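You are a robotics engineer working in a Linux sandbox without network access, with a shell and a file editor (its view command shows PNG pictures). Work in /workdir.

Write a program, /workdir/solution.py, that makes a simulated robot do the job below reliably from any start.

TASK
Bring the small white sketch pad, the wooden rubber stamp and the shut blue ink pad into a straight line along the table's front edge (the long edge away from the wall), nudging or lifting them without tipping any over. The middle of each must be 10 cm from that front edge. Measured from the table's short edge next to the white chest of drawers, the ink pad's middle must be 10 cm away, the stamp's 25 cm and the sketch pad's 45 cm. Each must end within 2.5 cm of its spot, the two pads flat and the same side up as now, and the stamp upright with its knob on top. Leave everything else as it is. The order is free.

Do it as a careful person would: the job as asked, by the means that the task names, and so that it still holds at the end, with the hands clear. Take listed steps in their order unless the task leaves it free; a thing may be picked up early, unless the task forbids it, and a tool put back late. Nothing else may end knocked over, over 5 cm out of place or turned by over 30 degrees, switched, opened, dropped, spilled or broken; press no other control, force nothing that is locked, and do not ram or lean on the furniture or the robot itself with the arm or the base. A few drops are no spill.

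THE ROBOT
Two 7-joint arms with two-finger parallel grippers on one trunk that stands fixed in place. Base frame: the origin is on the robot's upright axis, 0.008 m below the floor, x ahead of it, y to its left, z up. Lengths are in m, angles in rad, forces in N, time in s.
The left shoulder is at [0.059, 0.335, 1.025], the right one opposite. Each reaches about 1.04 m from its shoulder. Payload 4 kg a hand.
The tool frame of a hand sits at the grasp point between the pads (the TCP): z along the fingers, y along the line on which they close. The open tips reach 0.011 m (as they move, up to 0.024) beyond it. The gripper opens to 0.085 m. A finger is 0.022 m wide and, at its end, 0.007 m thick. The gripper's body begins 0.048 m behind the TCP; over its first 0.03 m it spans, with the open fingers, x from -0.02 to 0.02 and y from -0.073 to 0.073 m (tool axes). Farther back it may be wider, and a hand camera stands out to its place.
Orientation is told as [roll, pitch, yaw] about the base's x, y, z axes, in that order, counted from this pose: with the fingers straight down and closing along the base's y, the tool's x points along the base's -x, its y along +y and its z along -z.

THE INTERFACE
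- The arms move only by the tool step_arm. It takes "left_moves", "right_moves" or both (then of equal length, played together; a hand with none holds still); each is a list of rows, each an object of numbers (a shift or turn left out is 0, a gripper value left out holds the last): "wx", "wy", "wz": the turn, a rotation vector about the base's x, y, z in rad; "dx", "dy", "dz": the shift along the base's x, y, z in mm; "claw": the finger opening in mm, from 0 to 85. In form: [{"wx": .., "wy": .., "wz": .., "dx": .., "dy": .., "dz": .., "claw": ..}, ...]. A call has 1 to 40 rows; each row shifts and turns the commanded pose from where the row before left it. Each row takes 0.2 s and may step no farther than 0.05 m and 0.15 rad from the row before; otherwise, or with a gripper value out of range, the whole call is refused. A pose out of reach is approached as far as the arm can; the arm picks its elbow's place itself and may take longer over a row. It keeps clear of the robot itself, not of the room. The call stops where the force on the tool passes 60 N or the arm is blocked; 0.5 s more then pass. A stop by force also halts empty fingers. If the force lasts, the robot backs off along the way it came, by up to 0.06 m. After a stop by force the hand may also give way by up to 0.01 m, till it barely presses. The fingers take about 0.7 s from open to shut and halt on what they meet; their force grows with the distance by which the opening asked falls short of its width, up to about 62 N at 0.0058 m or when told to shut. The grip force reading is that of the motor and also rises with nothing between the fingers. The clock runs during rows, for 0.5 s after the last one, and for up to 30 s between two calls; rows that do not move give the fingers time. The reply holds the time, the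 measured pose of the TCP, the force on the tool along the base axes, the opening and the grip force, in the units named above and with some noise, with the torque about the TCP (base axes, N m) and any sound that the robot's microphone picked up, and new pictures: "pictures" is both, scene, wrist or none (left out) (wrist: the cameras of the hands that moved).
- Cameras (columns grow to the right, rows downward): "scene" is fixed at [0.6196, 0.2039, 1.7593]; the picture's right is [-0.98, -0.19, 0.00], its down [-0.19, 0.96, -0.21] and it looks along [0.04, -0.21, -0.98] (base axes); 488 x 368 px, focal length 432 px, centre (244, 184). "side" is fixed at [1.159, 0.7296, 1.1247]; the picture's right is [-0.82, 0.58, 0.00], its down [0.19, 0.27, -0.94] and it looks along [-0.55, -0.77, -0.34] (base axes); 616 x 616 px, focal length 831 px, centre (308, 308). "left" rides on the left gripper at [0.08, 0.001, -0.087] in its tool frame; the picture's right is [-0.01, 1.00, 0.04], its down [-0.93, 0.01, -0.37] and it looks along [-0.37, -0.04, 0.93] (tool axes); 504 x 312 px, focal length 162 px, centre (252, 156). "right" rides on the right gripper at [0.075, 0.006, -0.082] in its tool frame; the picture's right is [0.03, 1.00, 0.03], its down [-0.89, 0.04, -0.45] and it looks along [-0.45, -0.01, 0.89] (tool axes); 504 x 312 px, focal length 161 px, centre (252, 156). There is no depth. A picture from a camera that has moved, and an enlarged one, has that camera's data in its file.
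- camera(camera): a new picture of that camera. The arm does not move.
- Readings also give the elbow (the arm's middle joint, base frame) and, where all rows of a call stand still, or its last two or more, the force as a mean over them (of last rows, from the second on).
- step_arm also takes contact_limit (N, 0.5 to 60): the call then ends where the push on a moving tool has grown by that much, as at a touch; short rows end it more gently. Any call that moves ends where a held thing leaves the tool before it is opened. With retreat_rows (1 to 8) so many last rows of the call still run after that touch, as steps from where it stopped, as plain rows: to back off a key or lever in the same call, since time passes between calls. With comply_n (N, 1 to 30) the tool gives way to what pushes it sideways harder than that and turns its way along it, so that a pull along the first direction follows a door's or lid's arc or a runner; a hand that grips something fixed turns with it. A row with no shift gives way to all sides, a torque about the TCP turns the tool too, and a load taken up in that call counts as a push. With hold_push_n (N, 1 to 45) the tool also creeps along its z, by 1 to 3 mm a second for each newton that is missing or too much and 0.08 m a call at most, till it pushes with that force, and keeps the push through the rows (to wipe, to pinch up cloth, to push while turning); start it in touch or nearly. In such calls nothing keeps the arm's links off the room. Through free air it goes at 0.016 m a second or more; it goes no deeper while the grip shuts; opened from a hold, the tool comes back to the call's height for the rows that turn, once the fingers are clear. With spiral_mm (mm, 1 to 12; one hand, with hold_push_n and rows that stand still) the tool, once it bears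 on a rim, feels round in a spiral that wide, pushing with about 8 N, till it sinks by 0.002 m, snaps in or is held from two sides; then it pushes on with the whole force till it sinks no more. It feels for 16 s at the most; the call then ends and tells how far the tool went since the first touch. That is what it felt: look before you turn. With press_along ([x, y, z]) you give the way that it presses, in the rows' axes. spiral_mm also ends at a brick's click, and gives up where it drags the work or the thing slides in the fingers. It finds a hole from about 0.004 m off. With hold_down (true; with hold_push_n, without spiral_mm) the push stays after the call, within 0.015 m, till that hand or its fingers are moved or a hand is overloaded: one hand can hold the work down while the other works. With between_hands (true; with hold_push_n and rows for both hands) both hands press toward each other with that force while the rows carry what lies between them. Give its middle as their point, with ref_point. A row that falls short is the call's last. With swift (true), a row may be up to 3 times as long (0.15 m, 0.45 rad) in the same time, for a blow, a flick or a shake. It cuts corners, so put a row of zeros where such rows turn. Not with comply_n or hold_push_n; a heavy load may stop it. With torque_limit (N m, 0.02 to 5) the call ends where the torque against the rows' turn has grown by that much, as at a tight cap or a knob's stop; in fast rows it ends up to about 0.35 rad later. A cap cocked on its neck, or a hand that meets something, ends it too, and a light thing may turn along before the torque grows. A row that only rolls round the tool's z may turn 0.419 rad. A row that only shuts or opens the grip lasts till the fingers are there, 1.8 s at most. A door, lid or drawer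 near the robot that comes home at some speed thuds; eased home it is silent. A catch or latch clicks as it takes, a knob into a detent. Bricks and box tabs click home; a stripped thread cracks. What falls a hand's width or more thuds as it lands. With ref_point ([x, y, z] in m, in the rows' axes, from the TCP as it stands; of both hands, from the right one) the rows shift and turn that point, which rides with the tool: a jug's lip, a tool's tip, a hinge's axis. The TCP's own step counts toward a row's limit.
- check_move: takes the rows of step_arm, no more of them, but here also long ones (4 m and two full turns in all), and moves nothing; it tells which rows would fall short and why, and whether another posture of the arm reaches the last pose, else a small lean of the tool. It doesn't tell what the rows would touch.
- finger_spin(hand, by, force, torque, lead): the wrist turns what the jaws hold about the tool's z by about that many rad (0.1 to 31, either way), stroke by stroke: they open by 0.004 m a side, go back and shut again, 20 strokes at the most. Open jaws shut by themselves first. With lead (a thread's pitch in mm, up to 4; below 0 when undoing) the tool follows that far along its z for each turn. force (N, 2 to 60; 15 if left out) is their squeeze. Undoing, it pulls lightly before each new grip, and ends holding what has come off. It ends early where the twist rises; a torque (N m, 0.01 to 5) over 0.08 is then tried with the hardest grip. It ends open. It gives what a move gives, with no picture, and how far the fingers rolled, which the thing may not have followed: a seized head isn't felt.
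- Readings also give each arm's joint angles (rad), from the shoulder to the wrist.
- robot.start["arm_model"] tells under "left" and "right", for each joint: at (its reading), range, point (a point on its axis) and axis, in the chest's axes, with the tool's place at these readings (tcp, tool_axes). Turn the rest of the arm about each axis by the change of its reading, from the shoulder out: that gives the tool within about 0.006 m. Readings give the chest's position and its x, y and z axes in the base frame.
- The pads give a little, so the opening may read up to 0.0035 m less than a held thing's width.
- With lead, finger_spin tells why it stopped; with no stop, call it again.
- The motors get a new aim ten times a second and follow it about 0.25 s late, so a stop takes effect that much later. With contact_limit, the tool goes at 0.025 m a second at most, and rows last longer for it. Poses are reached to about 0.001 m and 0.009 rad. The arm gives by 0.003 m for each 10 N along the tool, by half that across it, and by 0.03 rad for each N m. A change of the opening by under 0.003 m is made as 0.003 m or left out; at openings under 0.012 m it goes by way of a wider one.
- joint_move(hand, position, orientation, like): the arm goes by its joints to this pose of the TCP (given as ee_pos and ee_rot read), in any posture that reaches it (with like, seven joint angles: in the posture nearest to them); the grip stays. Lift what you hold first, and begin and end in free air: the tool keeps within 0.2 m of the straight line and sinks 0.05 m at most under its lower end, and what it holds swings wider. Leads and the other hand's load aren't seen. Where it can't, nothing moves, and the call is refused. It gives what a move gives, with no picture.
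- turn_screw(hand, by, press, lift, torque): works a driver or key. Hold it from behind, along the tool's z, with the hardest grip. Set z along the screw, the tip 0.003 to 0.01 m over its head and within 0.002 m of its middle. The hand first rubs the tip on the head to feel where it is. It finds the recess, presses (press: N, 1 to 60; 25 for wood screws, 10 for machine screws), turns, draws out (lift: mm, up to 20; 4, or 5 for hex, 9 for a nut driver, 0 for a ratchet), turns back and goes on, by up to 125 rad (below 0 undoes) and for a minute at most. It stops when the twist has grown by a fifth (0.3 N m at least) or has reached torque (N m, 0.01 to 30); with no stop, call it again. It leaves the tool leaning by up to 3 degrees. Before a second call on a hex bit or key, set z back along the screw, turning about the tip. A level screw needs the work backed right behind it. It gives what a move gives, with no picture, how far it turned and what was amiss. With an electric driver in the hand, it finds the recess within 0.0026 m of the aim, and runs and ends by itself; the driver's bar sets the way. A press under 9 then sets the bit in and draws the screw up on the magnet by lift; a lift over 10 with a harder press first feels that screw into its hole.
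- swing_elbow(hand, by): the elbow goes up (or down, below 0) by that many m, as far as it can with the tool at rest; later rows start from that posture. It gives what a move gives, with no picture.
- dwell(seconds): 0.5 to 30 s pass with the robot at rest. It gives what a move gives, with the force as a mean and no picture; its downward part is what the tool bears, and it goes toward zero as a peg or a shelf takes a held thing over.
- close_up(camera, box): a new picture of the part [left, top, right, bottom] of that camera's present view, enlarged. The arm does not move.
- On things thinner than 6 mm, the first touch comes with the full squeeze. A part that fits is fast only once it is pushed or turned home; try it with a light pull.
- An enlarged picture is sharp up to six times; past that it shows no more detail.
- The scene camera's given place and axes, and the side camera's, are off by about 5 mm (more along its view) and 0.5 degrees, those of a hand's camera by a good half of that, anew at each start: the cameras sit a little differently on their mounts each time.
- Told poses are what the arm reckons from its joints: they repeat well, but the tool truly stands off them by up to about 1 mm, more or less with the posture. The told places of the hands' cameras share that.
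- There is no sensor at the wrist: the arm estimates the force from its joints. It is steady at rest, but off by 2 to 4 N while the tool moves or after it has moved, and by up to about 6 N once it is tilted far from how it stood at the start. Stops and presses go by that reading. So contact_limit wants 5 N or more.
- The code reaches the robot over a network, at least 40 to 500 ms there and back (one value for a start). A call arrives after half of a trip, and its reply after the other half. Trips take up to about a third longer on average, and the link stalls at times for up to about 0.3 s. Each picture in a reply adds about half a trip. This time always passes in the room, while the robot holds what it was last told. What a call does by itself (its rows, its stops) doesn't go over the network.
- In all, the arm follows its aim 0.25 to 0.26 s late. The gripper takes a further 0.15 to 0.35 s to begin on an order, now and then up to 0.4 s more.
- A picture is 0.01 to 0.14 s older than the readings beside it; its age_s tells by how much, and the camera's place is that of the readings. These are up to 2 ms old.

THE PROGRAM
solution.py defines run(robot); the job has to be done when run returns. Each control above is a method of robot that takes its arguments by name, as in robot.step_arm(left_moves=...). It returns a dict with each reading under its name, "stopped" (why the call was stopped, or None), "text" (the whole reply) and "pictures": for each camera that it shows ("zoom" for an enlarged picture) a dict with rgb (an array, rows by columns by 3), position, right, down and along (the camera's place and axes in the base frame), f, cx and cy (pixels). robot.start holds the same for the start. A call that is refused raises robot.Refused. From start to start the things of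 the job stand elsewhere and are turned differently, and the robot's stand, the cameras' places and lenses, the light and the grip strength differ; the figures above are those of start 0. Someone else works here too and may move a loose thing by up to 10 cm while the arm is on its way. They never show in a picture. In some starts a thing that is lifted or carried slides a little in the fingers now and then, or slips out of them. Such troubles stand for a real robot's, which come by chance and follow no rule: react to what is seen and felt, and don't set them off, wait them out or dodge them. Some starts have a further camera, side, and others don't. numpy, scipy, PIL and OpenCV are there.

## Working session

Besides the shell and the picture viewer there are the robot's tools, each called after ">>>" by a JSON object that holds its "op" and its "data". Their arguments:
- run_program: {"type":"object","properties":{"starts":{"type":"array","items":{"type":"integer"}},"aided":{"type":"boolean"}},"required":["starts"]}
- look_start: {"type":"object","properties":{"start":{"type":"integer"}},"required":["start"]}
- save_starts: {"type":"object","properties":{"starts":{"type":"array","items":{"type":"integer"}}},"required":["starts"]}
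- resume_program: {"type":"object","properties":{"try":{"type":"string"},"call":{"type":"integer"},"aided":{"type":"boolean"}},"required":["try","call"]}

Start 0 reads:
time: 0.0
left_ee_pos: [0.5039, 0.2024, 0.9747]
left_ee_rot: [0.002, -0.002, -0.002]
left_force: [0.0, 0.0, 0.0]
left_ft_torque: [0.0, 0.0, 0.0]
left_gripper_width: 0.0851
left_finger_force: 0.1
left_joint angles: [-0.187, 0.529, -0.735, 1.534, 0.37, 1.22, 2.536]
left_elbow: [0.2638, 0.3759, 1.39]
right_ee_pos: [0.502, -0.2083, 1.0257]
right_ee_rot: [0.002, -0.004, 0.004]
right_force: [0.0, 0.0, 0.0]
right_ft_torque: [0.0, 0.0, 0.0]
right_gripper_width: 0.0851
right_finger_force: 0.1
right_joint angles: [-0.354, 0.581, -1.063, 1.435, 0.508, 1.415, 2.433]
right_elbow: [0.2688, -0.4169, 1.38]
chest position: [0.0, 0.0001, 1.0248]
chest axes: [[1.0, 0.0003, 0.0], [-0.0003, 1.0, 0.0], [0.0, 0.0, 1.0]]
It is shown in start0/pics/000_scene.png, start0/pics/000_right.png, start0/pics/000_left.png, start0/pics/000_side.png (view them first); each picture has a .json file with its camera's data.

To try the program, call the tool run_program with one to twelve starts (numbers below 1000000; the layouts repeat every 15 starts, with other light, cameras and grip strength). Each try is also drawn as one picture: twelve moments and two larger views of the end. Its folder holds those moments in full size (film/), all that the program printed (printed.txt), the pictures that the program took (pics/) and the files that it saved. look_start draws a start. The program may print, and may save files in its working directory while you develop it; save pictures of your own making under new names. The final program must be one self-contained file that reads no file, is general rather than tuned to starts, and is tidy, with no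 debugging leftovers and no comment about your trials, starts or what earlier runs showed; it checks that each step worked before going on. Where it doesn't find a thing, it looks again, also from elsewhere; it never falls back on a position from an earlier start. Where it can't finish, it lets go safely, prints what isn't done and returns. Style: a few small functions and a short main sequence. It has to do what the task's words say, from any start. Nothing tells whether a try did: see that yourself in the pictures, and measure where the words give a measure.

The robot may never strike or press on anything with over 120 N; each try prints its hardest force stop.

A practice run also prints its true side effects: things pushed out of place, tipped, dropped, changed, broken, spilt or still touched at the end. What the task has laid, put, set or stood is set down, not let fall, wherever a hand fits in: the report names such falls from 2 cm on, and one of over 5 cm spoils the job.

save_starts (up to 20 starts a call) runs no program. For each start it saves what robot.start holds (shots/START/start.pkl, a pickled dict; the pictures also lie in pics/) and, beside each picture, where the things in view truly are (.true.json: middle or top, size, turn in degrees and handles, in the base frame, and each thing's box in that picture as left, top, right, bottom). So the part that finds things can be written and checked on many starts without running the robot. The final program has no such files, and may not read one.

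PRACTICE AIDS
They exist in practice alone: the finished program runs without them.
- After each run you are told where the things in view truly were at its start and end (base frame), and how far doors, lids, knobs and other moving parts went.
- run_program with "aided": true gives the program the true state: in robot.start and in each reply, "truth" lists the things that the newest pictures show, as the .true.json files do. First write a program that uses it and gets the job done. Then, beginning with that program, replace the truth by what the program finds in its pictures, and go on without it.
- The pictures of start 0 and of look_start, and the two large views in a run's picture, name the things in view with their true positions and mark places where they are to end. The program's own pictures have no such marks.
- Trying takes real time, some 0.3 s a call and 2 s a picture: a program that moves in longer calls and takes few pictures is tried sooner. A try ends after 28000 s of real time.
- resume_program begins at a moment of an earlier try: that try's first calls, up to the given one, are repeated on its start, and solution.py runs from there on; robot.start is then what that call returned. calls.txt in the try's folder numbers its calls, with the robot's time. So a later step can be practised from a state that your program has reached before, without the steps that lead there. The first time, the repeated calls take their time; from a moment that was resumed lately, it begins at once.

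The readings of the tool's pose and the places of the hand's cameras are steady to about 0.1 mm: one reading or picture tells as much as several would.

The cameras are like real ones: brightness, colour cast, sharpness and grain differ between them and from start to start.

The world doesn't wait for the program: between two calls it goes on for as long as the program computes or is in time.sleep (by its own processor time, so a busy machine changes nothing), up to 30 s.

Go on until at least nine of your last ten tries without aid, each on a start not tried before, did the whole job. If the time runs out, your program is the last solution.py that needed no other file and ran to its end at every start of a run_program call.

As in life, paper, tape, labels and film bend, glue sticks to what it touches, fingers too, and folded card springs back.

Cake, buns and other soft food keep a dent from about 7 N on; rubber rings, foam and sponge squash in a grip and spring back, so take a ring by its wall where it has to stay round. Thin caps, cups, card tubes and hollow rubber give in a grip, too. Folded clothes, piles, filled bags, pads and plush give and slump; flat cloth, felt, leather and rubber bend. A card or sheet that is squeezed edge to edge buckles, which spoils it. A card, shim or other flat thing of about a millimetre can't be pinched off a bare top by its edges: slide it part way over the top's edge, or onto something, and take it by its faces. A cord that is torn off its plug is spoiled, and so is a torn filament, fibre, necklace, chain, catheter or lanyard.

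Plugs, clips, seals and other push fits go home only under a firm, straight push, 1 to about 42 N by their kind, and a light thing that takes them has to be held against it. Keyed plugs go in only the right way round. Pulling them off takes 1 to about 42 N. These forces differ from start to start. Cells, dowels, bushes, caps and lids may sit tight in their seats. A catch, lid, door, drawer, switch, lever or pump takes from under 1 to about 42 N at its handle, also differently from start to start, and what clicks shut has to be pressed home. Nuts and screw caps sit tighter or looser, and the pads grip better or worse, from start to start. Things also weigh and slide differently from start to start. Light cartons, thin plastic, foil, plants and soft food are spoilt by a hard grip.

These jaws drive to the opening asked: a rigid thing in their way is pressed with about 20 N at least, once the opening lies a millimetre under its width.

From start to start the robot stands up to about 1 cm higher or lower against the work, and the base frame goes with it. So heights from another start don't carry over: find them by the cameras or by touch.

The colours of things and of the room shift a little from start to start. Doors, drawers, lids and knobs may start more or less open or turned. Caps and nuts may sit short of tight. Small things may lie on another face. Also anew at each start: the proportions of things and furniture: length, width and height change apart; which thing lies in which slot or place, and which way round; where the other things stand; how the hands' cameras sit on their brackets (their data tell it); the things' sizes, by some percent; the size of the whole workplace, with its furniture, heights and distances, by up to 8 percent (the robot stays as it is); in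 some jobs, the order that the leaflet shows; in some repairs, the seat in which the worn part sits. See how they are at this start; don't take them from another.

```bash
cd /workdir; ls -laR . | head -50; cat start0/pics/*.json; nproc; python3 -V
```

```text
.:
total 16
drwxr-xr-x  4 agent agent 4096 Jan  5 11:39 .
drwxr-xr-x 22 root  root  4096 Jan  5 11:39 ..
drwxr-xr-x  2 agent agent 4096 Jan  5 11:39 pics
drwxr-xr-x  3 agent agent 4096 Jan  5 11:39 start0

./pics:
total 8
drwxr-xr-x 2 agent agent 4096 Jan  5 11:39 .
drwxr-xr-x 4 agent agent 4096 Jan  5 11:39 ..

./start0:
total 12
drwxr-xr-x 3 agent agent 4096 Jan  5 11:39 .
drwxr-xr-x 4 agent agent 4096 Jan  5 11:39 ..
drwxr-xr-x 2 agent agent 4096 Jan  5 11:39 pics

./start0/pics:
total 1308
drwxr-xr-x 2 agent agent   4096 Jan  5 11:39 .
drwxr-xr-x 3 agent agent   4096 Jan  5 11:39 ..
-rw-r--r-- 1 agent agent    197 Jan  1  1970 000_left.json
-rw-r--r-- 1 agent agent 223295 Jan  1  1970 000_left.png
-rw-r--r-- 1 agent agent    201 Jan  1  1970 000_right.json
-rw-r--r-- 1 agent agent 264895 Jan  1  1970 000_right.png
-rw-r--r-- 1 agent agent    199 Jan  1  1970 000_scene.json
-rw-r--r-- 1 agent agent 280406 Jan  1  1970 000_scene.png
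-rw-r--r-- 1 agent agent    196 Jan  1  1970 000_side.json
-rw-r--r-- 1 agent agent 539424 Jan  1  1970 000_side.png
{"position": [0.4228, 0.2035, 1.0608], "right": [0.008, 0.9993, -0.0363], "down": [0.9259, 0.0063, 0.3775], "along": [0.3776, -0.0366, -0.9253], "f": 161.6, "cx": 252.0, "cy": 156.0, "age_s": 0.03}{"position": [0.4256, -0.2029, 1.1072], "right": [-0.0382, 0.9988, -0.0304], "down": [0.8899, 0.0479, 0.4537], "along": [0.4546, -0.0098, -0.8906], "f": 160.6, "cx": 252.0, "cy": 156.0, "age_s": 0.026}{"position": [0.6196, 0.2039, 1.7593], "right": [-0.9818, -0.1901, 0.0], "down": [-0.1858, 0.9596, -0.2112], "along": [0.0402, -0.2074, -0.9774], "f": 431.5, "cx": 244.0, "cy": 184.0, "age_s": 0.072}{"position": [1.159, 0.7296, 1.1247], "right": [-0.8154, 0.5789, 0.0], "down": [0.1943, 0.2737, -0.942], "along": [-0.5453, -0.7681, -0.3357], "f": 830.6, "cx": 308.0, "cy": 308.0, "age_s": 0.079}2
Python 3.13.15
```

View /workdir/start0/pics/000_scene.png

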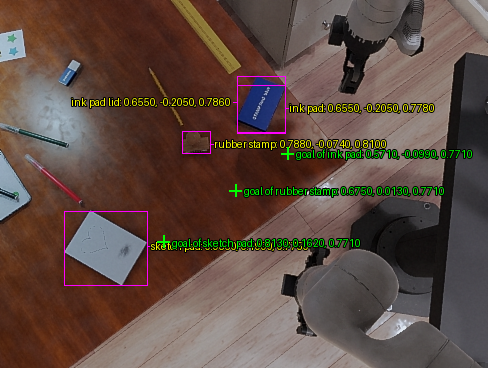

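View /workdir/start0/pics/000_side.png

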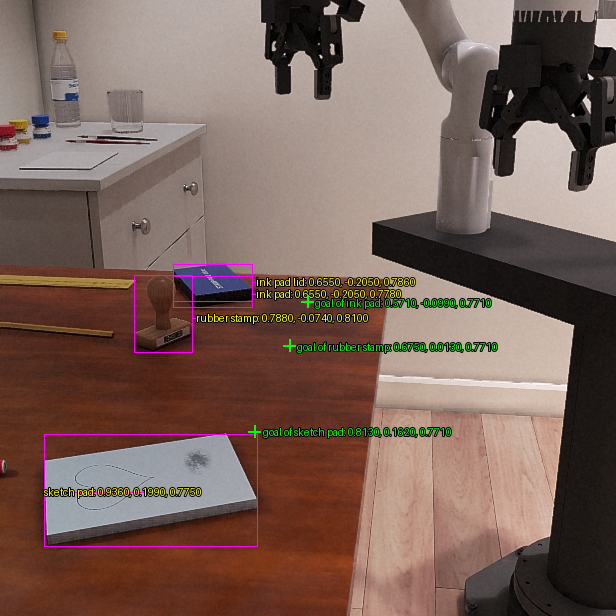

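View /workdir/start0/pics/000_left.png

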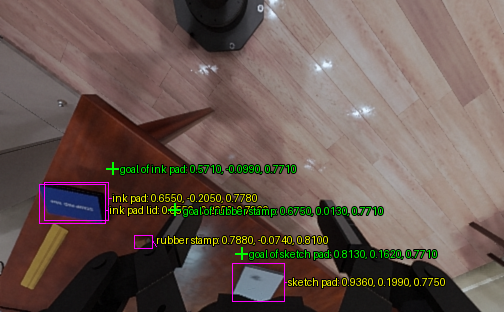

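View /workdir/start0/pics/000_right.png

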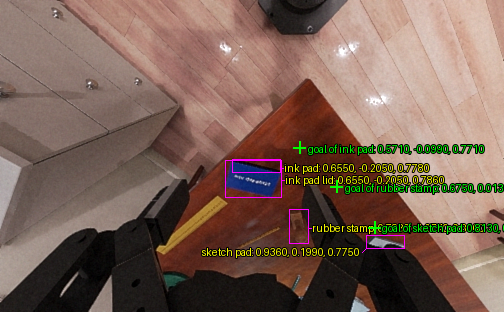

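>>> {"op": "save_starts", "data": {"starts": [0,1,2,3,4,5,6,7,8,9,10,11,12,13,14,15,16,17,18,19]}}

```text
shots/0: start.pkl, pics/000_scene.true.json, pics/000_right.true.json, pics/000_left.true.json, pics/000_side.true.json
shots/1: start.pkl, pics/000_scene.true.json, pics/000_right.true.json, pics/000_left.true.json, pics/000_side.true.json
shots/2: start.pkl, pics/000_scene.true.json, pics/000_right.true.json, pics/000_left.true.json, pics/000_side.true.json
shots/3: start.pkl, pics/000_scene.true.json, pics/000_right.true.json, pics/000_left.true.json, pics/000_side.true.json
shots/4: start.pkl, pics/000_scene.true.json, pics/000_right.true.json, pics/000_left.true.json, pics/000_side.true.json
shots/5: start.pkl, pics/000_scene.true.json, pics/000_right.true.json, pics/000_left.true.json, pics/000_side.true.json
shots/6: start.pkl, pics/000_scene.true.json, pics/000_right.true.json, pics/000_left.true.json, pics/000_side.true.json
shots/7: start.pkl, pics/000_scene.true.json, pics/000_right.true.json, pics/000_left.true.json, pics/000_side.true.json
shots/8: start.pkl, pics/000_scene.true.json, pics/000_right.true.json, pics/000_left.true.json, pics/000_side.true.json
shots/9: start.pkl, pics/000_scene.true.json, pics/000_right.true.json, pics/000_left.true.json, pics/000_side.true.json
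shots/10: start.pkl, pics/000_scene.true.json, pics/000_right.true.json, pics/000_left.true.json, pics/000_side.true.json
shots/11: start.pkl, pics/000_scene.true.json, pics/000_right.true.json, pics/000_left.true.json, pics/000_side.true.json
shots/12: start.pkl, pics/000_scene.true.json, pics/000_right.true.json, pics/000_left.true.json, pics/000_side.true.json
shots/13: start.pkl, pics/000_scene.true.json, pics/000_right.true.json, pics/000_left.true.json, pics/000_side.true.json
shots/14: start.pkl, pics/000_scene.true.json, pics/000_right.true.json, pics/000_left.true.json, pics/000_side.true.json
shots/15: start.pkl, pics/000_scene.true.json, pics/000_right.true.json, pics/000_left.true.json, pics/000_side.true.json
shots/16: start.pkl, pics/000_scene.true.json, pics/000_right.true.json, pics/000_left.true.json, pics/000_side.true.json
shots/17: start.pkl, pics/000_scene.true.json, pics/000_right.true.json, pics/000_left.true.json, pics/000_side.true.json
shots/18: start.pkl, pics/000_scene.true.json, pics/000_right.true.json, pics/000_left.true.json, pics/000_side.true.json
shots/19: start.pkl, pics/000_scene.true.json, pics/000_right.true.json, pics/000_left.true.json, pics/000_side.true.json
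```

```bash
cd /workdir; ls shots/0 shots/0/pics; cat shots/0/pics/000_scene.true.json; echo; cat shots/0/pics/000_side.true.json; python3 -c "
import pickle
d=pickle.load(open('shots/0/start.pkl','rb'))
for k,v in d.items():
    if k=='pictures':
        for c,p in v.items(): print(c,{a:(b.shape if a=='rgb' else b) for a,b in p.items()})
    else: print(k,repr(v))
"
cat > mont.py <<'E'
import sys,pickle,numpy as np,cv2
def mont(ims,cols,path):
    h=max(i.shape[0] for i in ims);w=max(i.shape[1] for i in ims)
    rows=(len(ims)+cols-1)//cols
    M=np.zeros((rows*h,cols*w,3),np.uint8)
    for k,i in enumerate(ims):
        M[k//cols*h:k//cols*h+i.shape[0],k%cols*w:k%cols*w+i.shape[1]]=i
    cv2.imwrite(path,M[...,::-1])
if __name__=='__main__':
    cam=sys.argv[1]; ss=range(int(sys.argv[2]),int(sys.argv[3]))
    ims=[]
    for s in ss:
        d=pickle.load(open(f'shots/{s}/start.pkl','rb'))
        if cam not in d['pictures']: continue
        i=np.ascontiguousarray(d['pictures'][cam]['rgb']).copy()
        cv2.putText(i,str(s),(5,20),0,0.7,(0,255,0),2); ims.append(i)
    mont(ims,int(sys.argv[4]),sys.argv[5])
E
python3 mont.py scene 0 9 3 m1.png; python3 mont.py scene 9 18 3 m2.png; python3 mont.py right 0 15 3 m3.png; python3 mont.py left 0 15 3 m4.png; python3 mont.py side 0 9 3 m5.png
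```

```text
shots/0:
pics
start.pkl

shots/0/pics:
000_left.json
000_left.png
000_left.true.json
000_right.json
000_right.png
000_right.true.json
000_scene.json
000_scene.png
000_scene.true.json
000_side.json
000_side.png
000_side.true.json
{"time_s": 0.0, "things": [{"name": "sketch pad", "centre": [0.936, 0.199, 0.775], "size": [0.107, 0.151, 0.009], "yaw": -108.0, "tilt": 0, "foot_top_z": [0.771, 0.78], "box": [64, 211, 147, 285]}, {"name": "table front strip", "top": [1.038, 0.369, 0.771], "size": [1.465, 0.244], "yaw": -133.0}, {"name": "rubber stamp", "centre": [0.788, -0.074, 0.81], "size": [0.063, 0.032, 0.079], "yaw": -163.0, "tilt": 0, "foot_top_z": [0.771, 0.85], "handles": [[0.788, -0.074, 0.833]], "box": [182, 131, 210, 153]}, {"name": "ink pad", "centre": [0.655, -0.205, 0.778], "size": [0.121, 0.075, 0.013], "yaw": -103.0, "tilt": 0, "foot_top_z": [0.771, 0.784], "box": [237, 85, 285, 133]}, {"name": "ink pad lid", "centre": [0.655, -0.205, 0.786], "handles": [[0.619, -0.196, 0.783]], "moves": "turns", "axis": [0.22, 0.98, 0.0], "pivot": [0.692, -0.213, 0.78], "now": -0.0, "shut_open": [0.0, 178.0], "box": [237, 76, 285, 132]}]}
{"time_s": 0.0, "things": [{"name": "sketch pad", "centre": [0.936, 0.199, 0.775], "size": [0.107, 0.151, 0.009], "yaw": -108.0, "tilt": 0, "foot_top_z": [0.771, 0.78], "box": [44, 434, 257, 546]}, {"name": "table front strip", "top": [1.038, 0.369, 0.771], "size": [1.465, 0.244], "yaw": -133.0}, {"name": "rubber stamp", "centre": [0.788, -0.074, 0.81], "size": [0.063, 0.032, 0.079], "yaw": -163.0, "tilt": 0, "foot_top_z": [0.771, 0.85], "handles": [[0.788, -0.074, 0.833]], "box": [134, 275, 192, 352]}, {"name": "ink pad", "centre": [0.655, -0.205, 0.778], "size": [0.121, 0.075, 0.013], "yaw": -103.0, "tilt": 0, "foot_top_z": [0.771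, 0.784], "box": [173, 276, 252, 307]}, {"name": "ink pad lid", "centre": [0.655, -0.205, 0.786], "handles": [[0.619, -0.196, 0.783]], "moves": "turns", "axis": [0.22, 0.98, 0.0], "pivot": [0.692, -0.213, 0.78], "now": -0.0, "shut_open": [0.0, 178.0], "box": [173, 264, 252, 301]}]}stopped None
text 'time: 0.0\nleft_ee_pos: [0.5039, 0.2024, 0.9747]\nleft_ee_rot: [0.002, -0.002, -0.002]\nleft_force: [0.0, 0.0, 0.0]\nleft_ft_torque: [0.0, 0.0, 0.0]\nleft_gripper_width: 0.0851\nleft_finger_force: 0.1\nleft_joint angles: [-0.187, 0.529, -0.735, 1.534, 0.37, 1.22, 2.536]\nleft_elbow: [0.2638, 0.3759, 1.39]\nright_ee_pos: [0.502, -0.2083, 1.0257]\nright_ee_rot: [0.002, -0.004, 0.004]\nright_force: [0.0, 0.0, 0.0]\nright_ft_torque: [0.0, 0.0, 0.0]\nright_gripper_width: 0.0851\nright_finger_force: 0.1\nright_joint angles: [-0.354, 0.581, -1.063, 1.435, 0.508, 1.415, 2.433]\nright_elbow: [0.2688, -0.4169, 1.38]\nchest position: [0.0, 0.0001, 1.0248]\nchest axes: [[1.0, 0.0003, 0.0], [-0.0003, 1.0, 0.0], [0.0, 0.0, 1.0]]'
time 0.0
left_ee_pos [0.5039, 0.2024, 0.9747]
left_ee_rot [0.002, -0.002, -0.002]
left_force [0.0, 0.0, 0.0]
left_ft_torque [0.0, 0.0, 0.0]
left_gripper_width 0.0851
left_finger_force 0.1
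left_joint angles [-0.187, 0.529, -0.735, 1.534, 0.37, 1.22, 2.536]
left_elbow [0.2638, 0.3759, 1.39]
right_ee_pos [0.502, -0.2083, 1.0257]
right_ee_rot [0.002, -0.004, 0.004]
right_force [0.0, 0.0, 0.0]
right_ft_torque [0.0, 0.0, 0.0]
right_gripper_width 0.0851
right_finger_force 0.1
right_joint angles [-0.354, 0.581, -1.063, 1.435, 0.508, 1.415, 2.433]
right_elbow [0.2688, -0.4169, 1.38]
chest position [0.0, 0.0001, 1.0248]
chest axes [[1.0, 0.0003, 0.0], [-0.0003, 1.0, 0.0], [0.0, 0.0, 1.0]]
scene {'position': array([0.6196, 0.2039, 1.7593]), 'right': array([-0.9818, -0.1901,  0.    ]), 'down': array([-0.1858,  0.9596, -0.2112]), 'along': array([ 0.0402, -0.2074, -0.9774]), 'f': 431.5, 'cx': 244.0, 'cy': 184.0, 'age_s': 0.072, 'rgb': (368, 488, 3)}
right {'position': array([ 0.4256, -0.2029,  1.1072]), 'right': array([-0.0382,  0.9988, -0.0304]), 'down': array([0.8899, 0.0479, 0.4537]), 'along': array([ 0.4546, -0.0098, -0.8906]), 'f': 160.6, 'cx': 252.0, 'cy': 156.0, 'age_s': 0.026, 'rgb': (312, 504, 3)}
left {'position': array([0.4228, 0.2035, 1.0608]), 'right': array([ 0.008 ,  0.9993, -0.0363]), 'down': array([0.9259, 0.0063, 0.3775]), 'along': array([ 0.3776, -0.0366, -0.9253]), 'f': 161.6, 'cx': 252.0, 'cy': 156.0, 'age_s': 0.03, 'rgb': (312, 504, 3)}
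side {'position': array([1.159 , 0.7296, 1.1247]), 'right': array([-0.8154,  0.5789,  0.    ]), 'down': array([ 0.1943,  0.2737, -0.942 ]), 'along': array([-0.5453, -0.7681, -0.3357]), 'f': 830.6, 'cx': 308.0, 'cy': 308.0, 'age_s': 0.079, 'rgb': (616, 616, 3)}
arm_model {'left': {'at': [-0.1871, 0.52971, -0.73409, 1.53432, 0.37053, 1.22033, 2.53631], 'range': [[-3.05433, 3.05433], [-2.19911, 2.19911], [-3.05433, 3.05433], [0.03491, 2.53073], [-3.05433, 3.05433], [-2.04204, 2.04204], [-3.05433, 3.05433]], 'point': [[0.06, 0.33, -0.1284], [0.059, 0.3353, 0.0], [0.1623, 0.3613, 0.1816], [0.264, 0.3758, 0.3653], [0.4221, 0.2589, 0.2958], [0.5037, 0.202, 0.2595], [0.5038, 0.2021, 0.092]], 'axis': [[0.0, 0.0, -1.0], [-0.186, 0.9825, 0.0], [0.4964, 0.094, 0.863], [0.4299, 0.837, -0.3385], [0.7718, -0.5352, -0.3434], [0.5704, 0.8214, 0.0018], [0.0009, 0.0015, -1.0]], 'slides': [False, False, False, False, False, False, False], 'tcp': [0.5039, 0.2024, -0.05], 'tool_axes': [[-1.0, 0.0018, -0.0009], [0.0018, 1.0, 0.0015], [0.0009, 0.0015, -1.0]]}, 'right': {'at': [-0.35517, 0.58102, -1.06291, 1.43484, 0.50737, 1.41529, 2.43212], 'range': [[-3.05433, 3.05433], [-2.19911, 2.19911], [-3.05433, 3.05433], [0.03491, 2.53073], [-3.05433, 3.05433], [-2.04204, 2.04204], [-3.05433, 3.05433]], 'point': [[0.06, -0.33, -0.1284], [0.0581, -0.335, 0.0], [0.1642, -0.3812, 0.1758], [0.2692, -0.4168, 0.3548], [0.4219, -0.2777, 0.3263], [0.5011, -0.2091, 0.3103], [0.5015, -0.2087, 0.1428]], 'axis': [[0.0, 0.0, 1.0], [0.3477, 0.9376, 0.0], [-0.5147, 0.1909, -0.8359], [-0.5157, 0.71, 0.4796], [-0.7484, -0.6458, 0.1512], [-0.6534, 0.757, -0.0008], [-0.0033, -0.0018, 1.0]], 'slides': [False, False, False, False, False, False, False], 'tcp': [0.502, -0.2084, 0.0008], 'tool_axes': [[-1.0, -0.0026, -0.0033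], [-0.0026, 1.0, 0.0018], [0.0033, 0.0018, -1.0]]}}
```

View /workdir/m1.png

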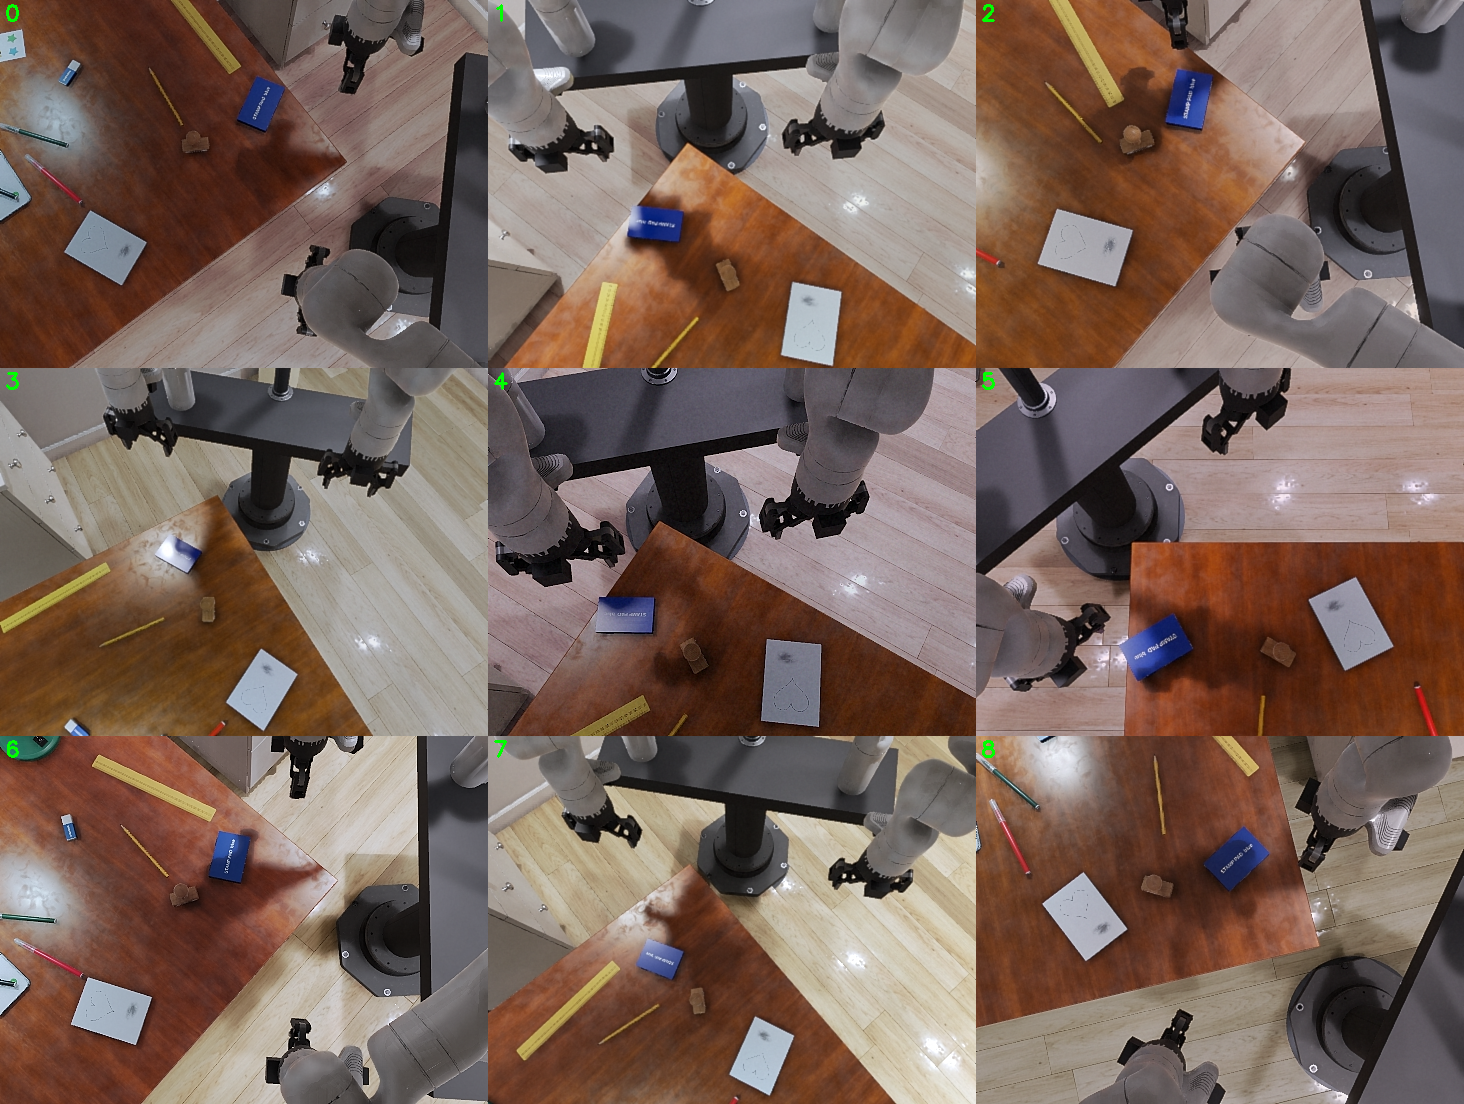

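View /workdir/m2.png

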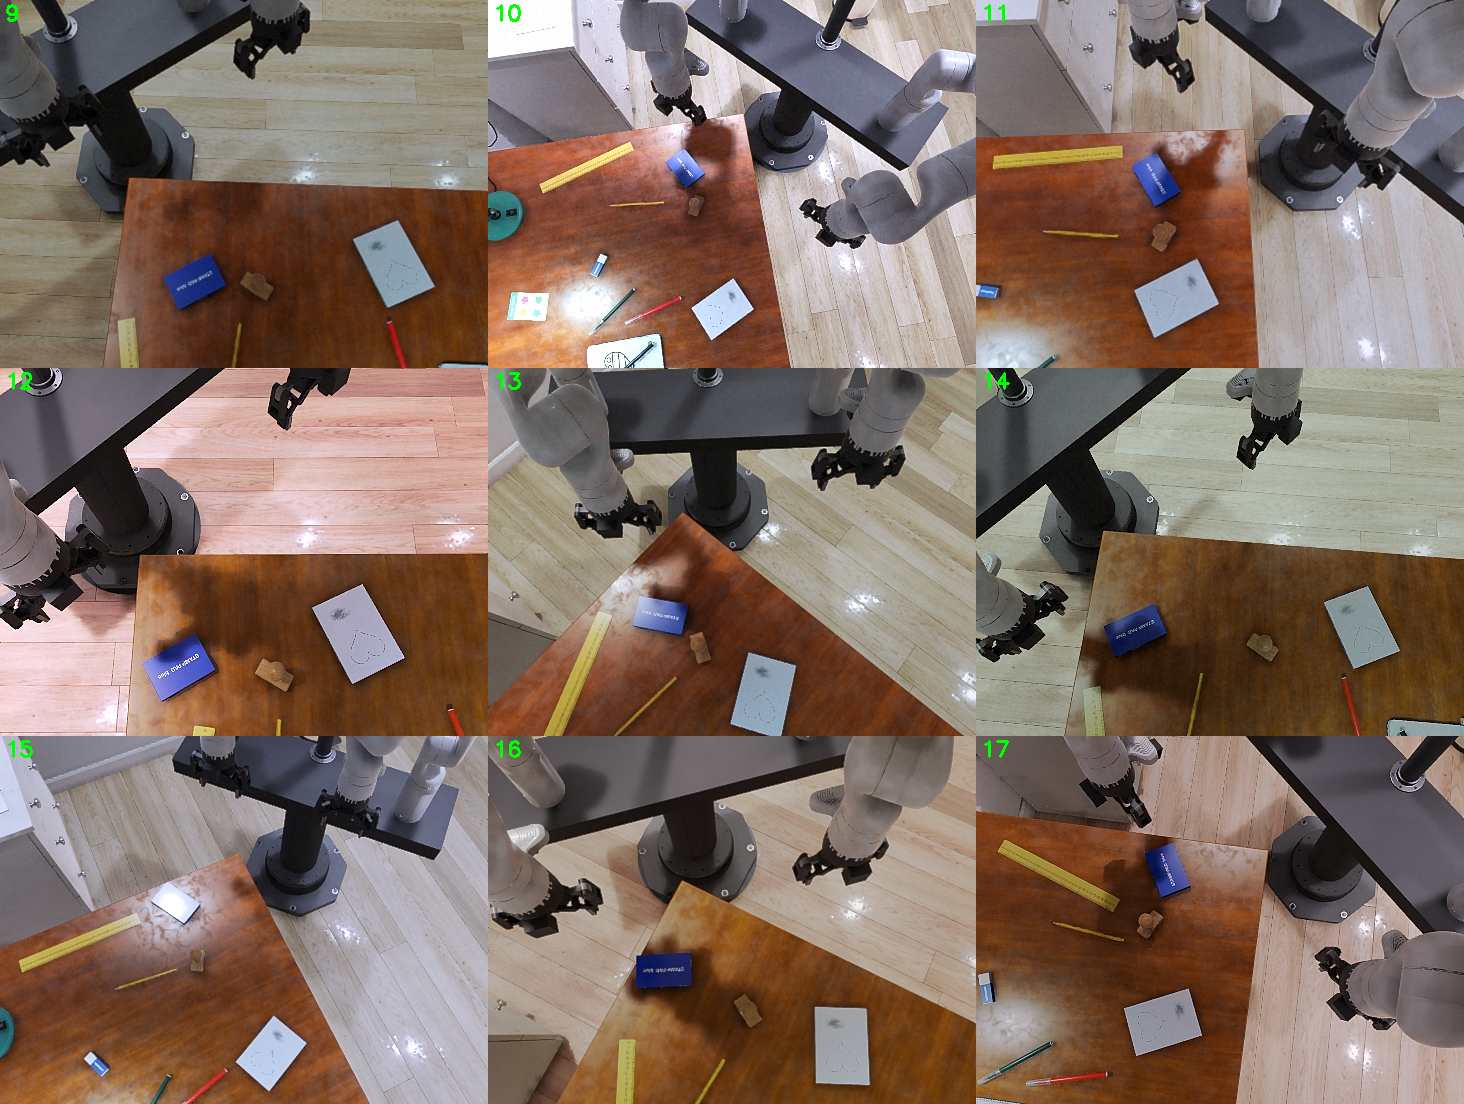

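View /workdir/m3.png

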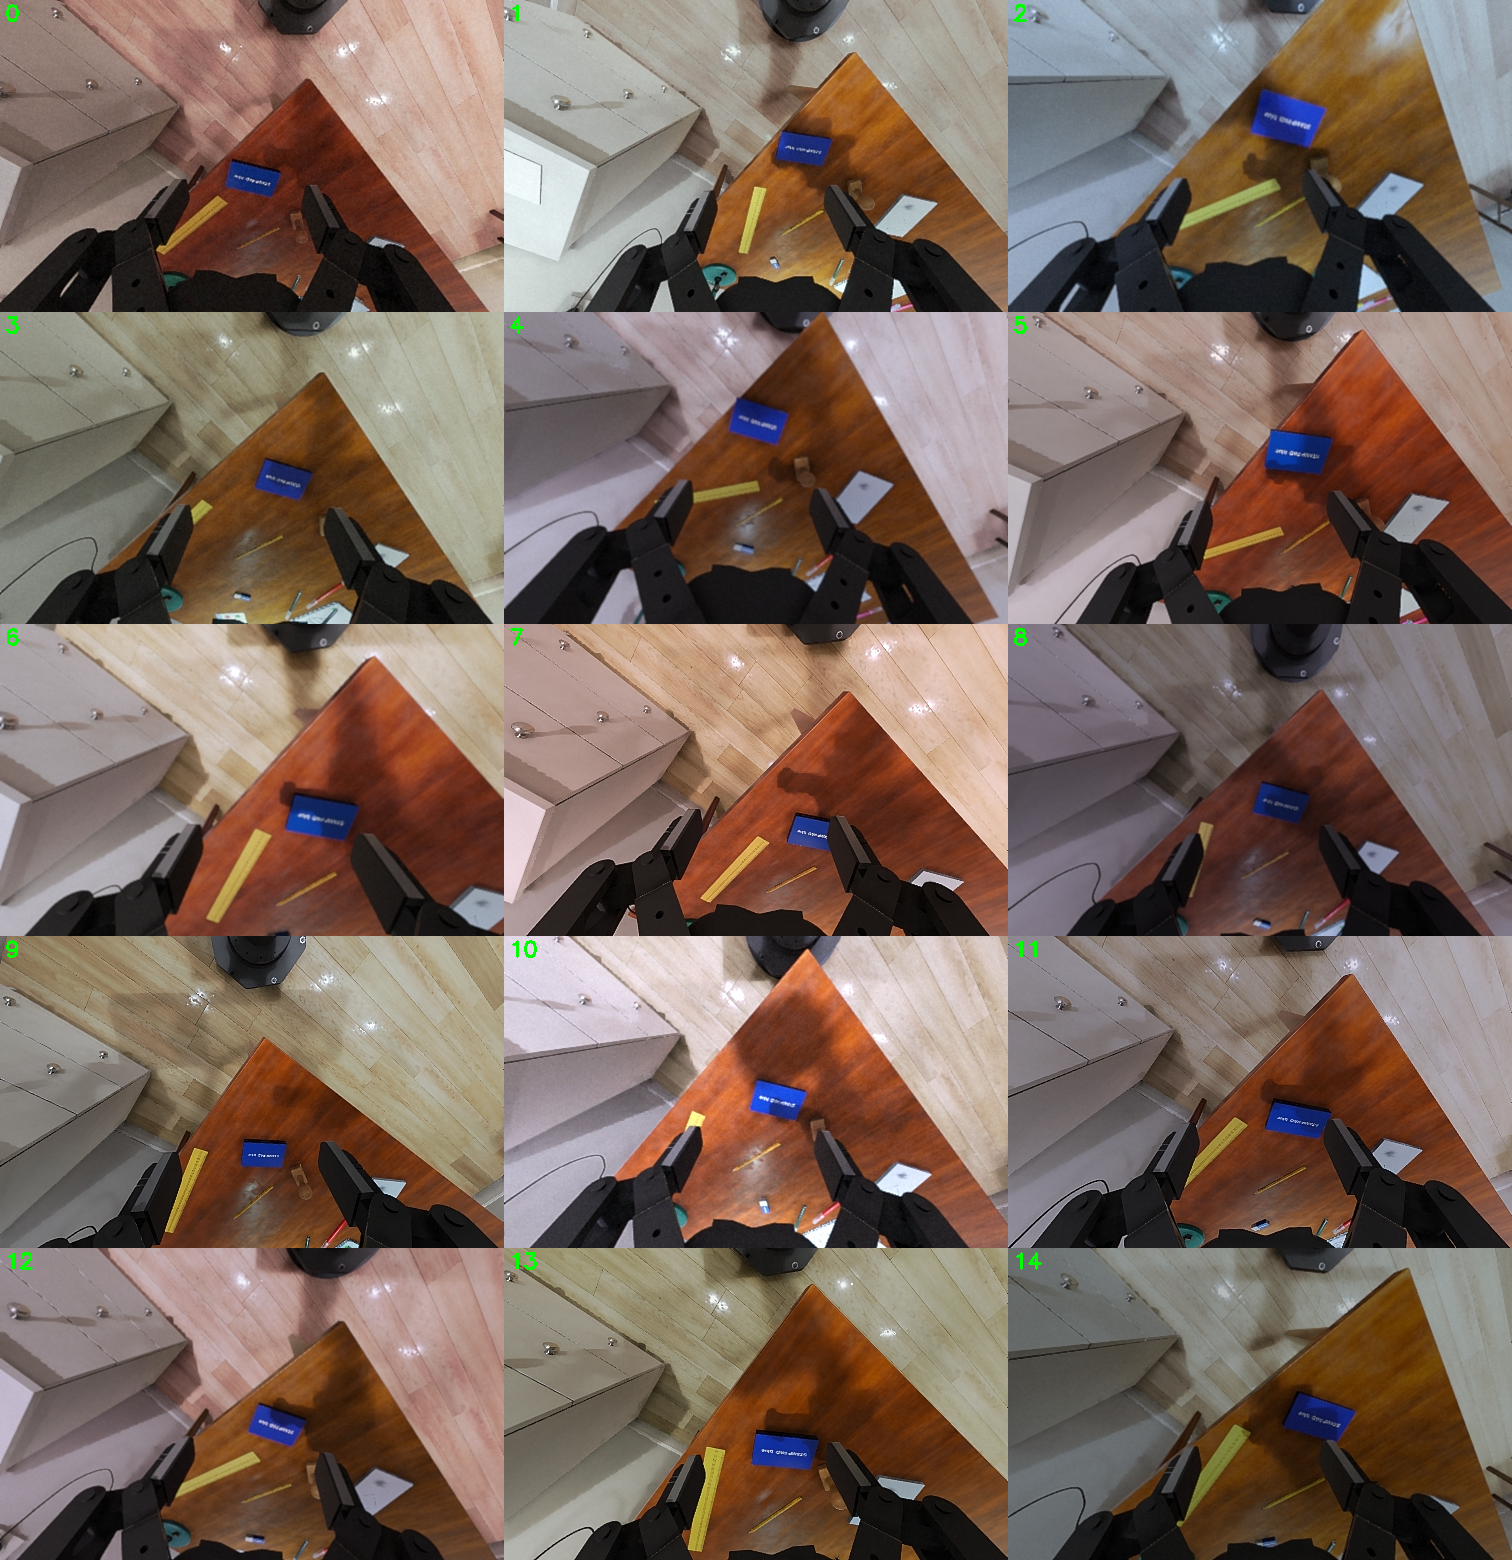

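View /workdir/m5.png

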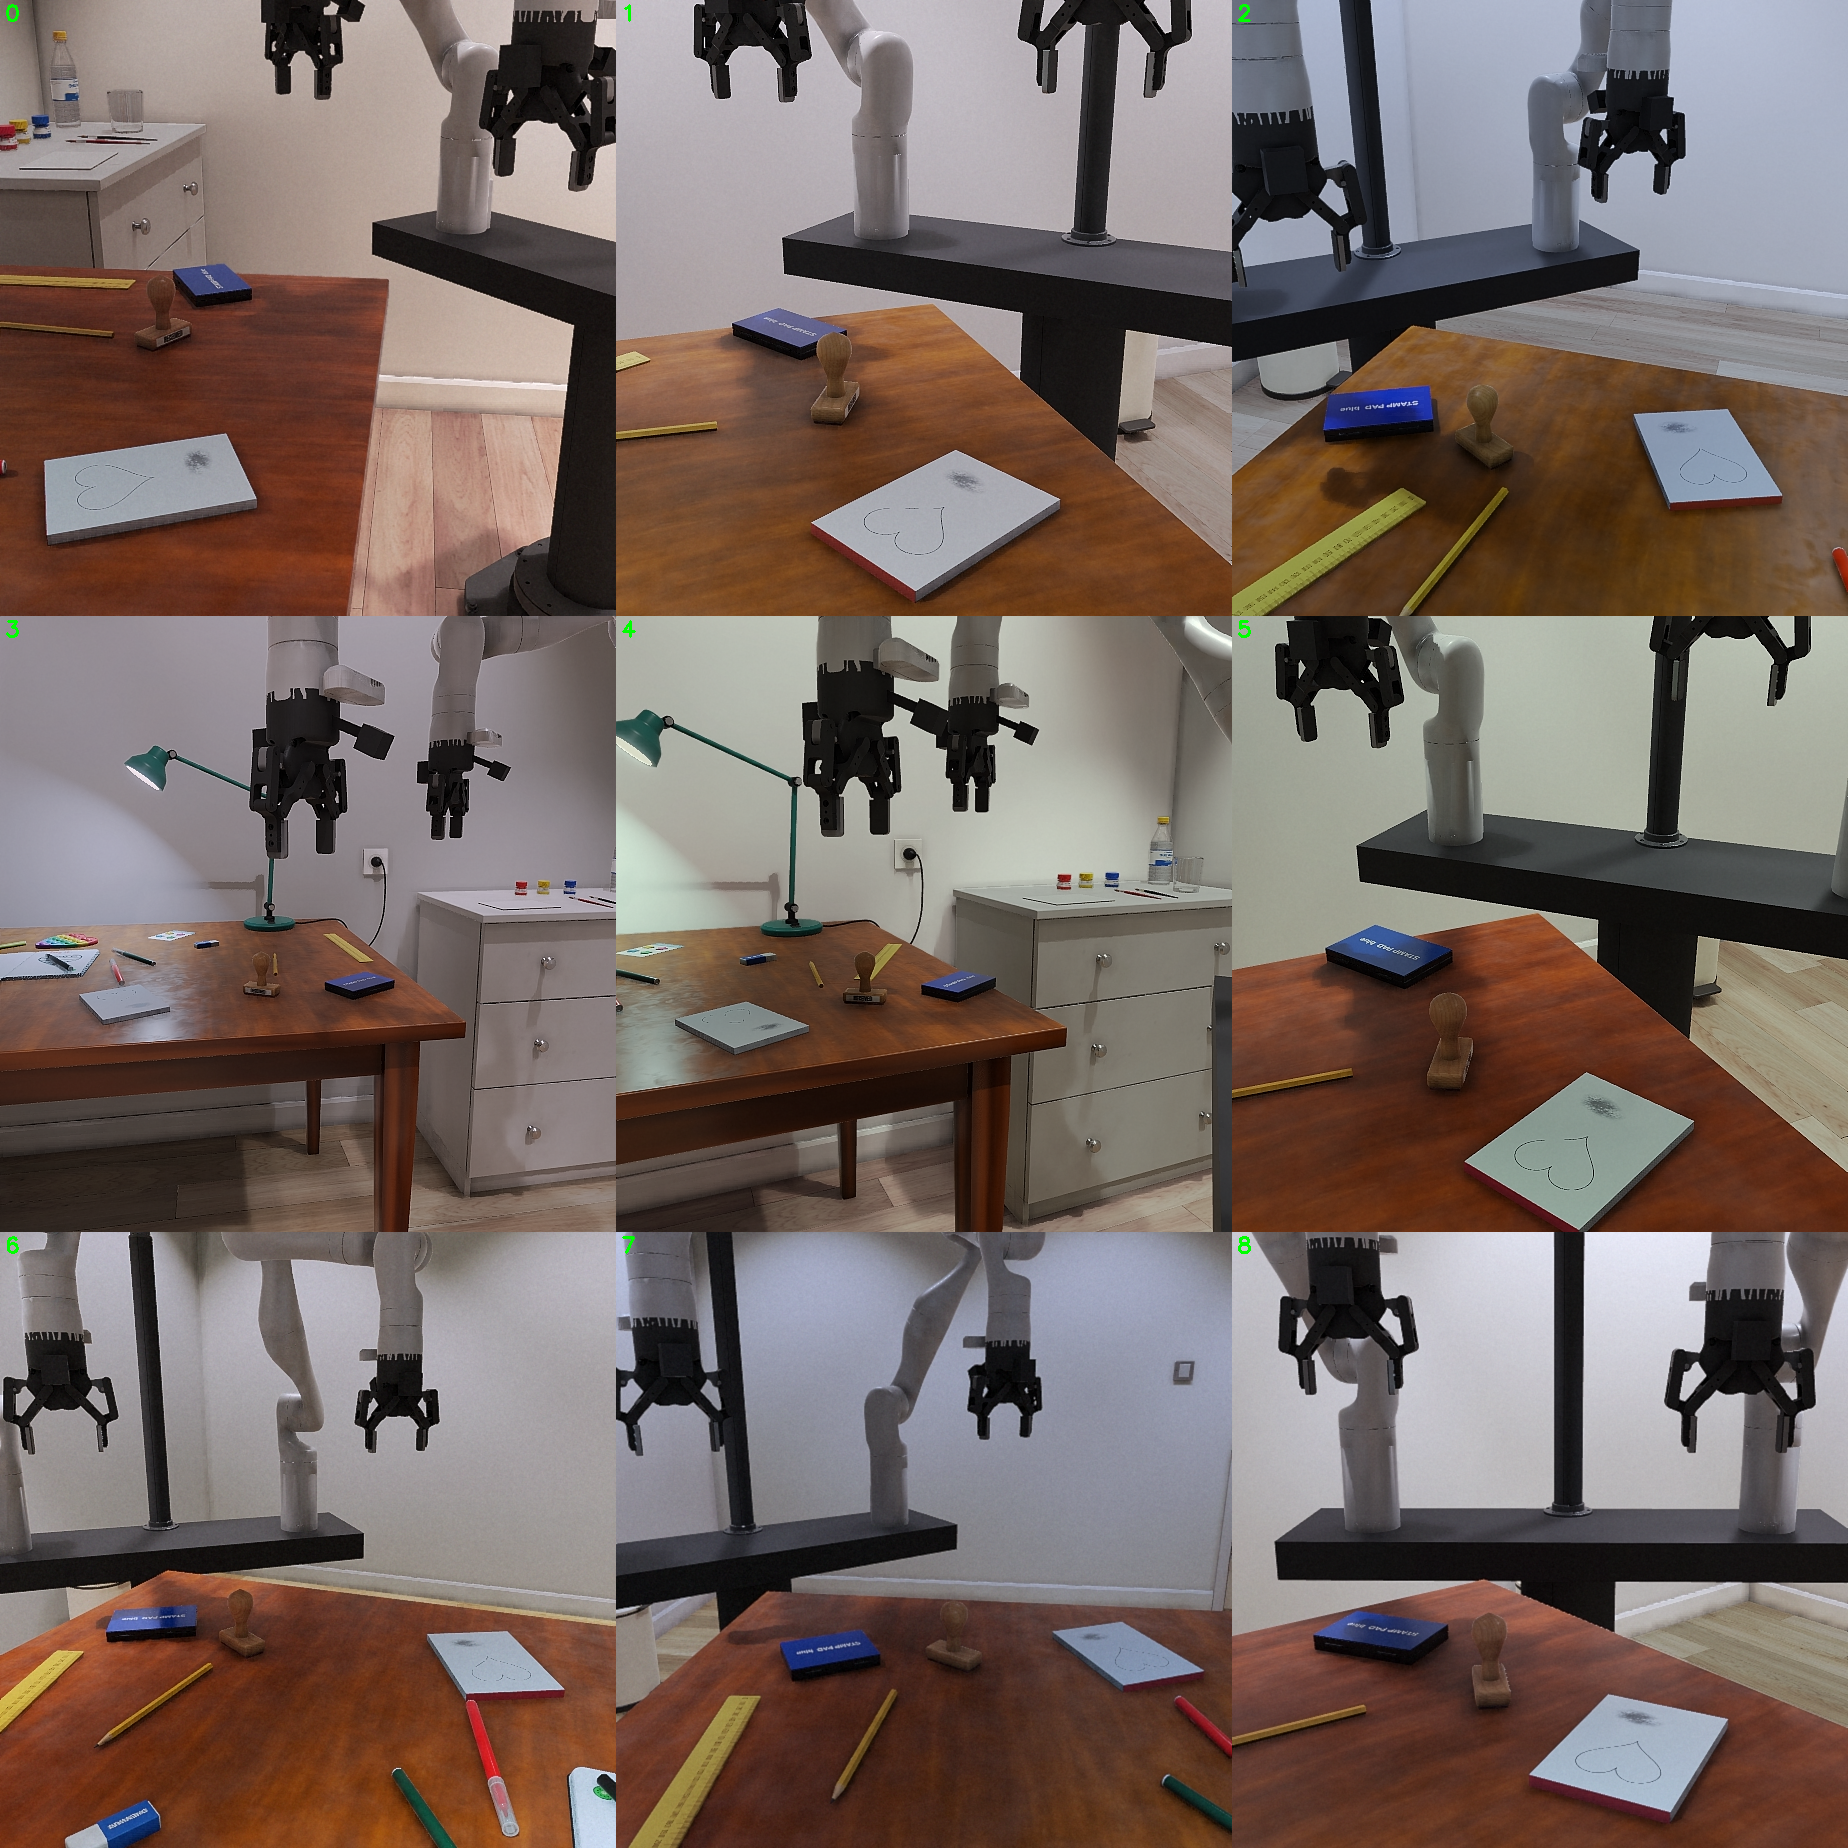

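```bash
cd /workdir; cat > tr.py <<'E'
import json,glob,pickle,numpy as np
def truth(s):
    T={}
    for f in glob.glob(f'shots/{s}/pics/*.true.json'):
        for t in json.load(open(f))['things']: T[t['name']]=t
    return T
def frame(T):
    t=T['table front strip']; a=np.radians(t['yaw']); u=-np.array([np.cos(a),np.sin(a)]); v=np.array([u[1],-u[0]])
    c=np.array(t['top'][:2])-u*t['size'][0]/2-v*t['size'][1]/2
    return c,u,v
if __name__=='__main__':
  for s in range(20):
    T=truth(s); d=pickle.load(open(f'shots/{s}/start.pkl','rb'))
    c,u,v=frame(T); t=T['table front strip']
    print(s,list(d['pictures']),'corner',c.round(3),t['yaw'],t['size'],t['top'][2],'L',d['left_ee_pos'],d['left_ee_rot'],'R',d['right_ee_pos'], 'cam',d['pictures']['scene']['position'],d['pictures']['scene']['f'])
    for n in T:
        if n in('table front strip','ink pad lid'): continue
        o=T[n]; p=np.array(o['centre'][:2])-c
        print('    ',n,o['centre'],'uv',round(p@u,3),round(p@v,3),o['size'],o['yaw'],'rel',o['yaw']-t['yaw'],o.get('handles'))
E
python3 tr.py
```

```text
0 ['scene', 'right', 'left', 'side'] corner [ 0.449 -0.084] -133.0 [1.465, 0.244] 0.771 L [0.5039, 0.2024, 0.9747] [0.002, -0.002, -0.002] R [0.502, -0.2083, 1.0257] cam [0.6196 0.2039 1.7593] 431.5
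     sketch pad [0.936, 0.199, 0.775] uv 0.539 0.163 [0.107, 0.151, 0.009] -108.0 rel 25.0 None
     rubber stamp [0.788, -0.074, 0.81] uv 0.238 0.241 [0.063, 0.032, 0.079] -163.0 rel -30.0 [[0.788, -0.074, 0.833]]
     ink pad [0.655, -0.205, 0.778] uv 0.051 0.233 [0.121, 0.075, 0.013] -103.0 rel 30.0 None
1 ['scene', 'right', 'left', 'side'] corner [ 0.394 -0.053] -133.0 [1.44, 0.24] 0.75 L [0.5178, 0.164, 1.038] [0.002, 0.002, -0.002] R [0.4838, -0.2473, 1.0137] cam [ 0.7505 -0.0295  1.687 ] 422.8
     sketch pad [0.806, 0.15, 0.755] uv 0.429 0.163 [0.105, 0.148, 0.009] -108.0 rel 25.0 None
     rubber stamp [0.688, -0.014, 0.789] uv 0.229 0.188 [0.062, 0.032, 0.078] -163.0 rel -30.0 [[0.688, -0.014, 0.811]]
     ink pad [0.559, -0.16, 0.757] uv 0.034 0.194 [0.115, 0.069, 0.013] -103.0 rel 30.0 None
     ruler [0.825, -0.308, 0.752] uv 0.107 0.489 [0.31, 0.034, 0.003] -16.0 rel 117.0 None
     graphite pencil [0.826, -0.152, 0.754] uv 0.222 0.383 [0.007, 0.008, 0.175] -49.0 rel 84.0 None
2 ['scene', 'right', 'left', 'side'] corner [ 0.378 -0.049] -137.0 [1.462, 0.244] 0.772 L [0.5096, 0.1878, 0.9751] [0.0, 0.0, 0.0] R [0.5737, -0.2464, 0.9657] cam [0.5545 0.1912 1.7084] 499.4
     sketch pad [0.794, 0.092, 0.776] uv 0.4 0.18 [0.107, 0.15, 0.009] -112.0 rel 25.0 None
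     rubber stamp [0.683, -0.1, 0.811] uv 0.188 0.245 [0.063, 0.032, 0.079] -167.0 rel -30.0 [[0.683, -0.1, 0.833]]
     ink pad [0.572, -0.176, 0.778] uv 0.055 0.225 [0.113, 0.073, 0.013] -107.0 rel 30.0 None
     ruler [0.782, -0.333, 0.773] uv 0.102 0.483 [0.32, 0.035, 0.003] -66.0 rel 71.0 None
     graphite pencil [0.806, -0.18, 0.775] uv 0.224 0.387 [0.007, 0.008, 0.178] -53.0 rel 84.0 NoneTraceback (most recent call last):
  File "/workdir/tr.py", line 14, in <module>
    c,u,v=frame(T); t=T['table front strip']
          ~~~~~^^^
  File "/workdir/tr.py", line 8, in frame
    t=T['table front strip']; a=np.radians(t['yaw']); u=-np.array([np.cos(a),np.sin(a)]); v=np.array([u[1],-u[0]])
      ~^^^^^^^^^^^^^^^^^^^^^
KeyError: 'table front strip'
```

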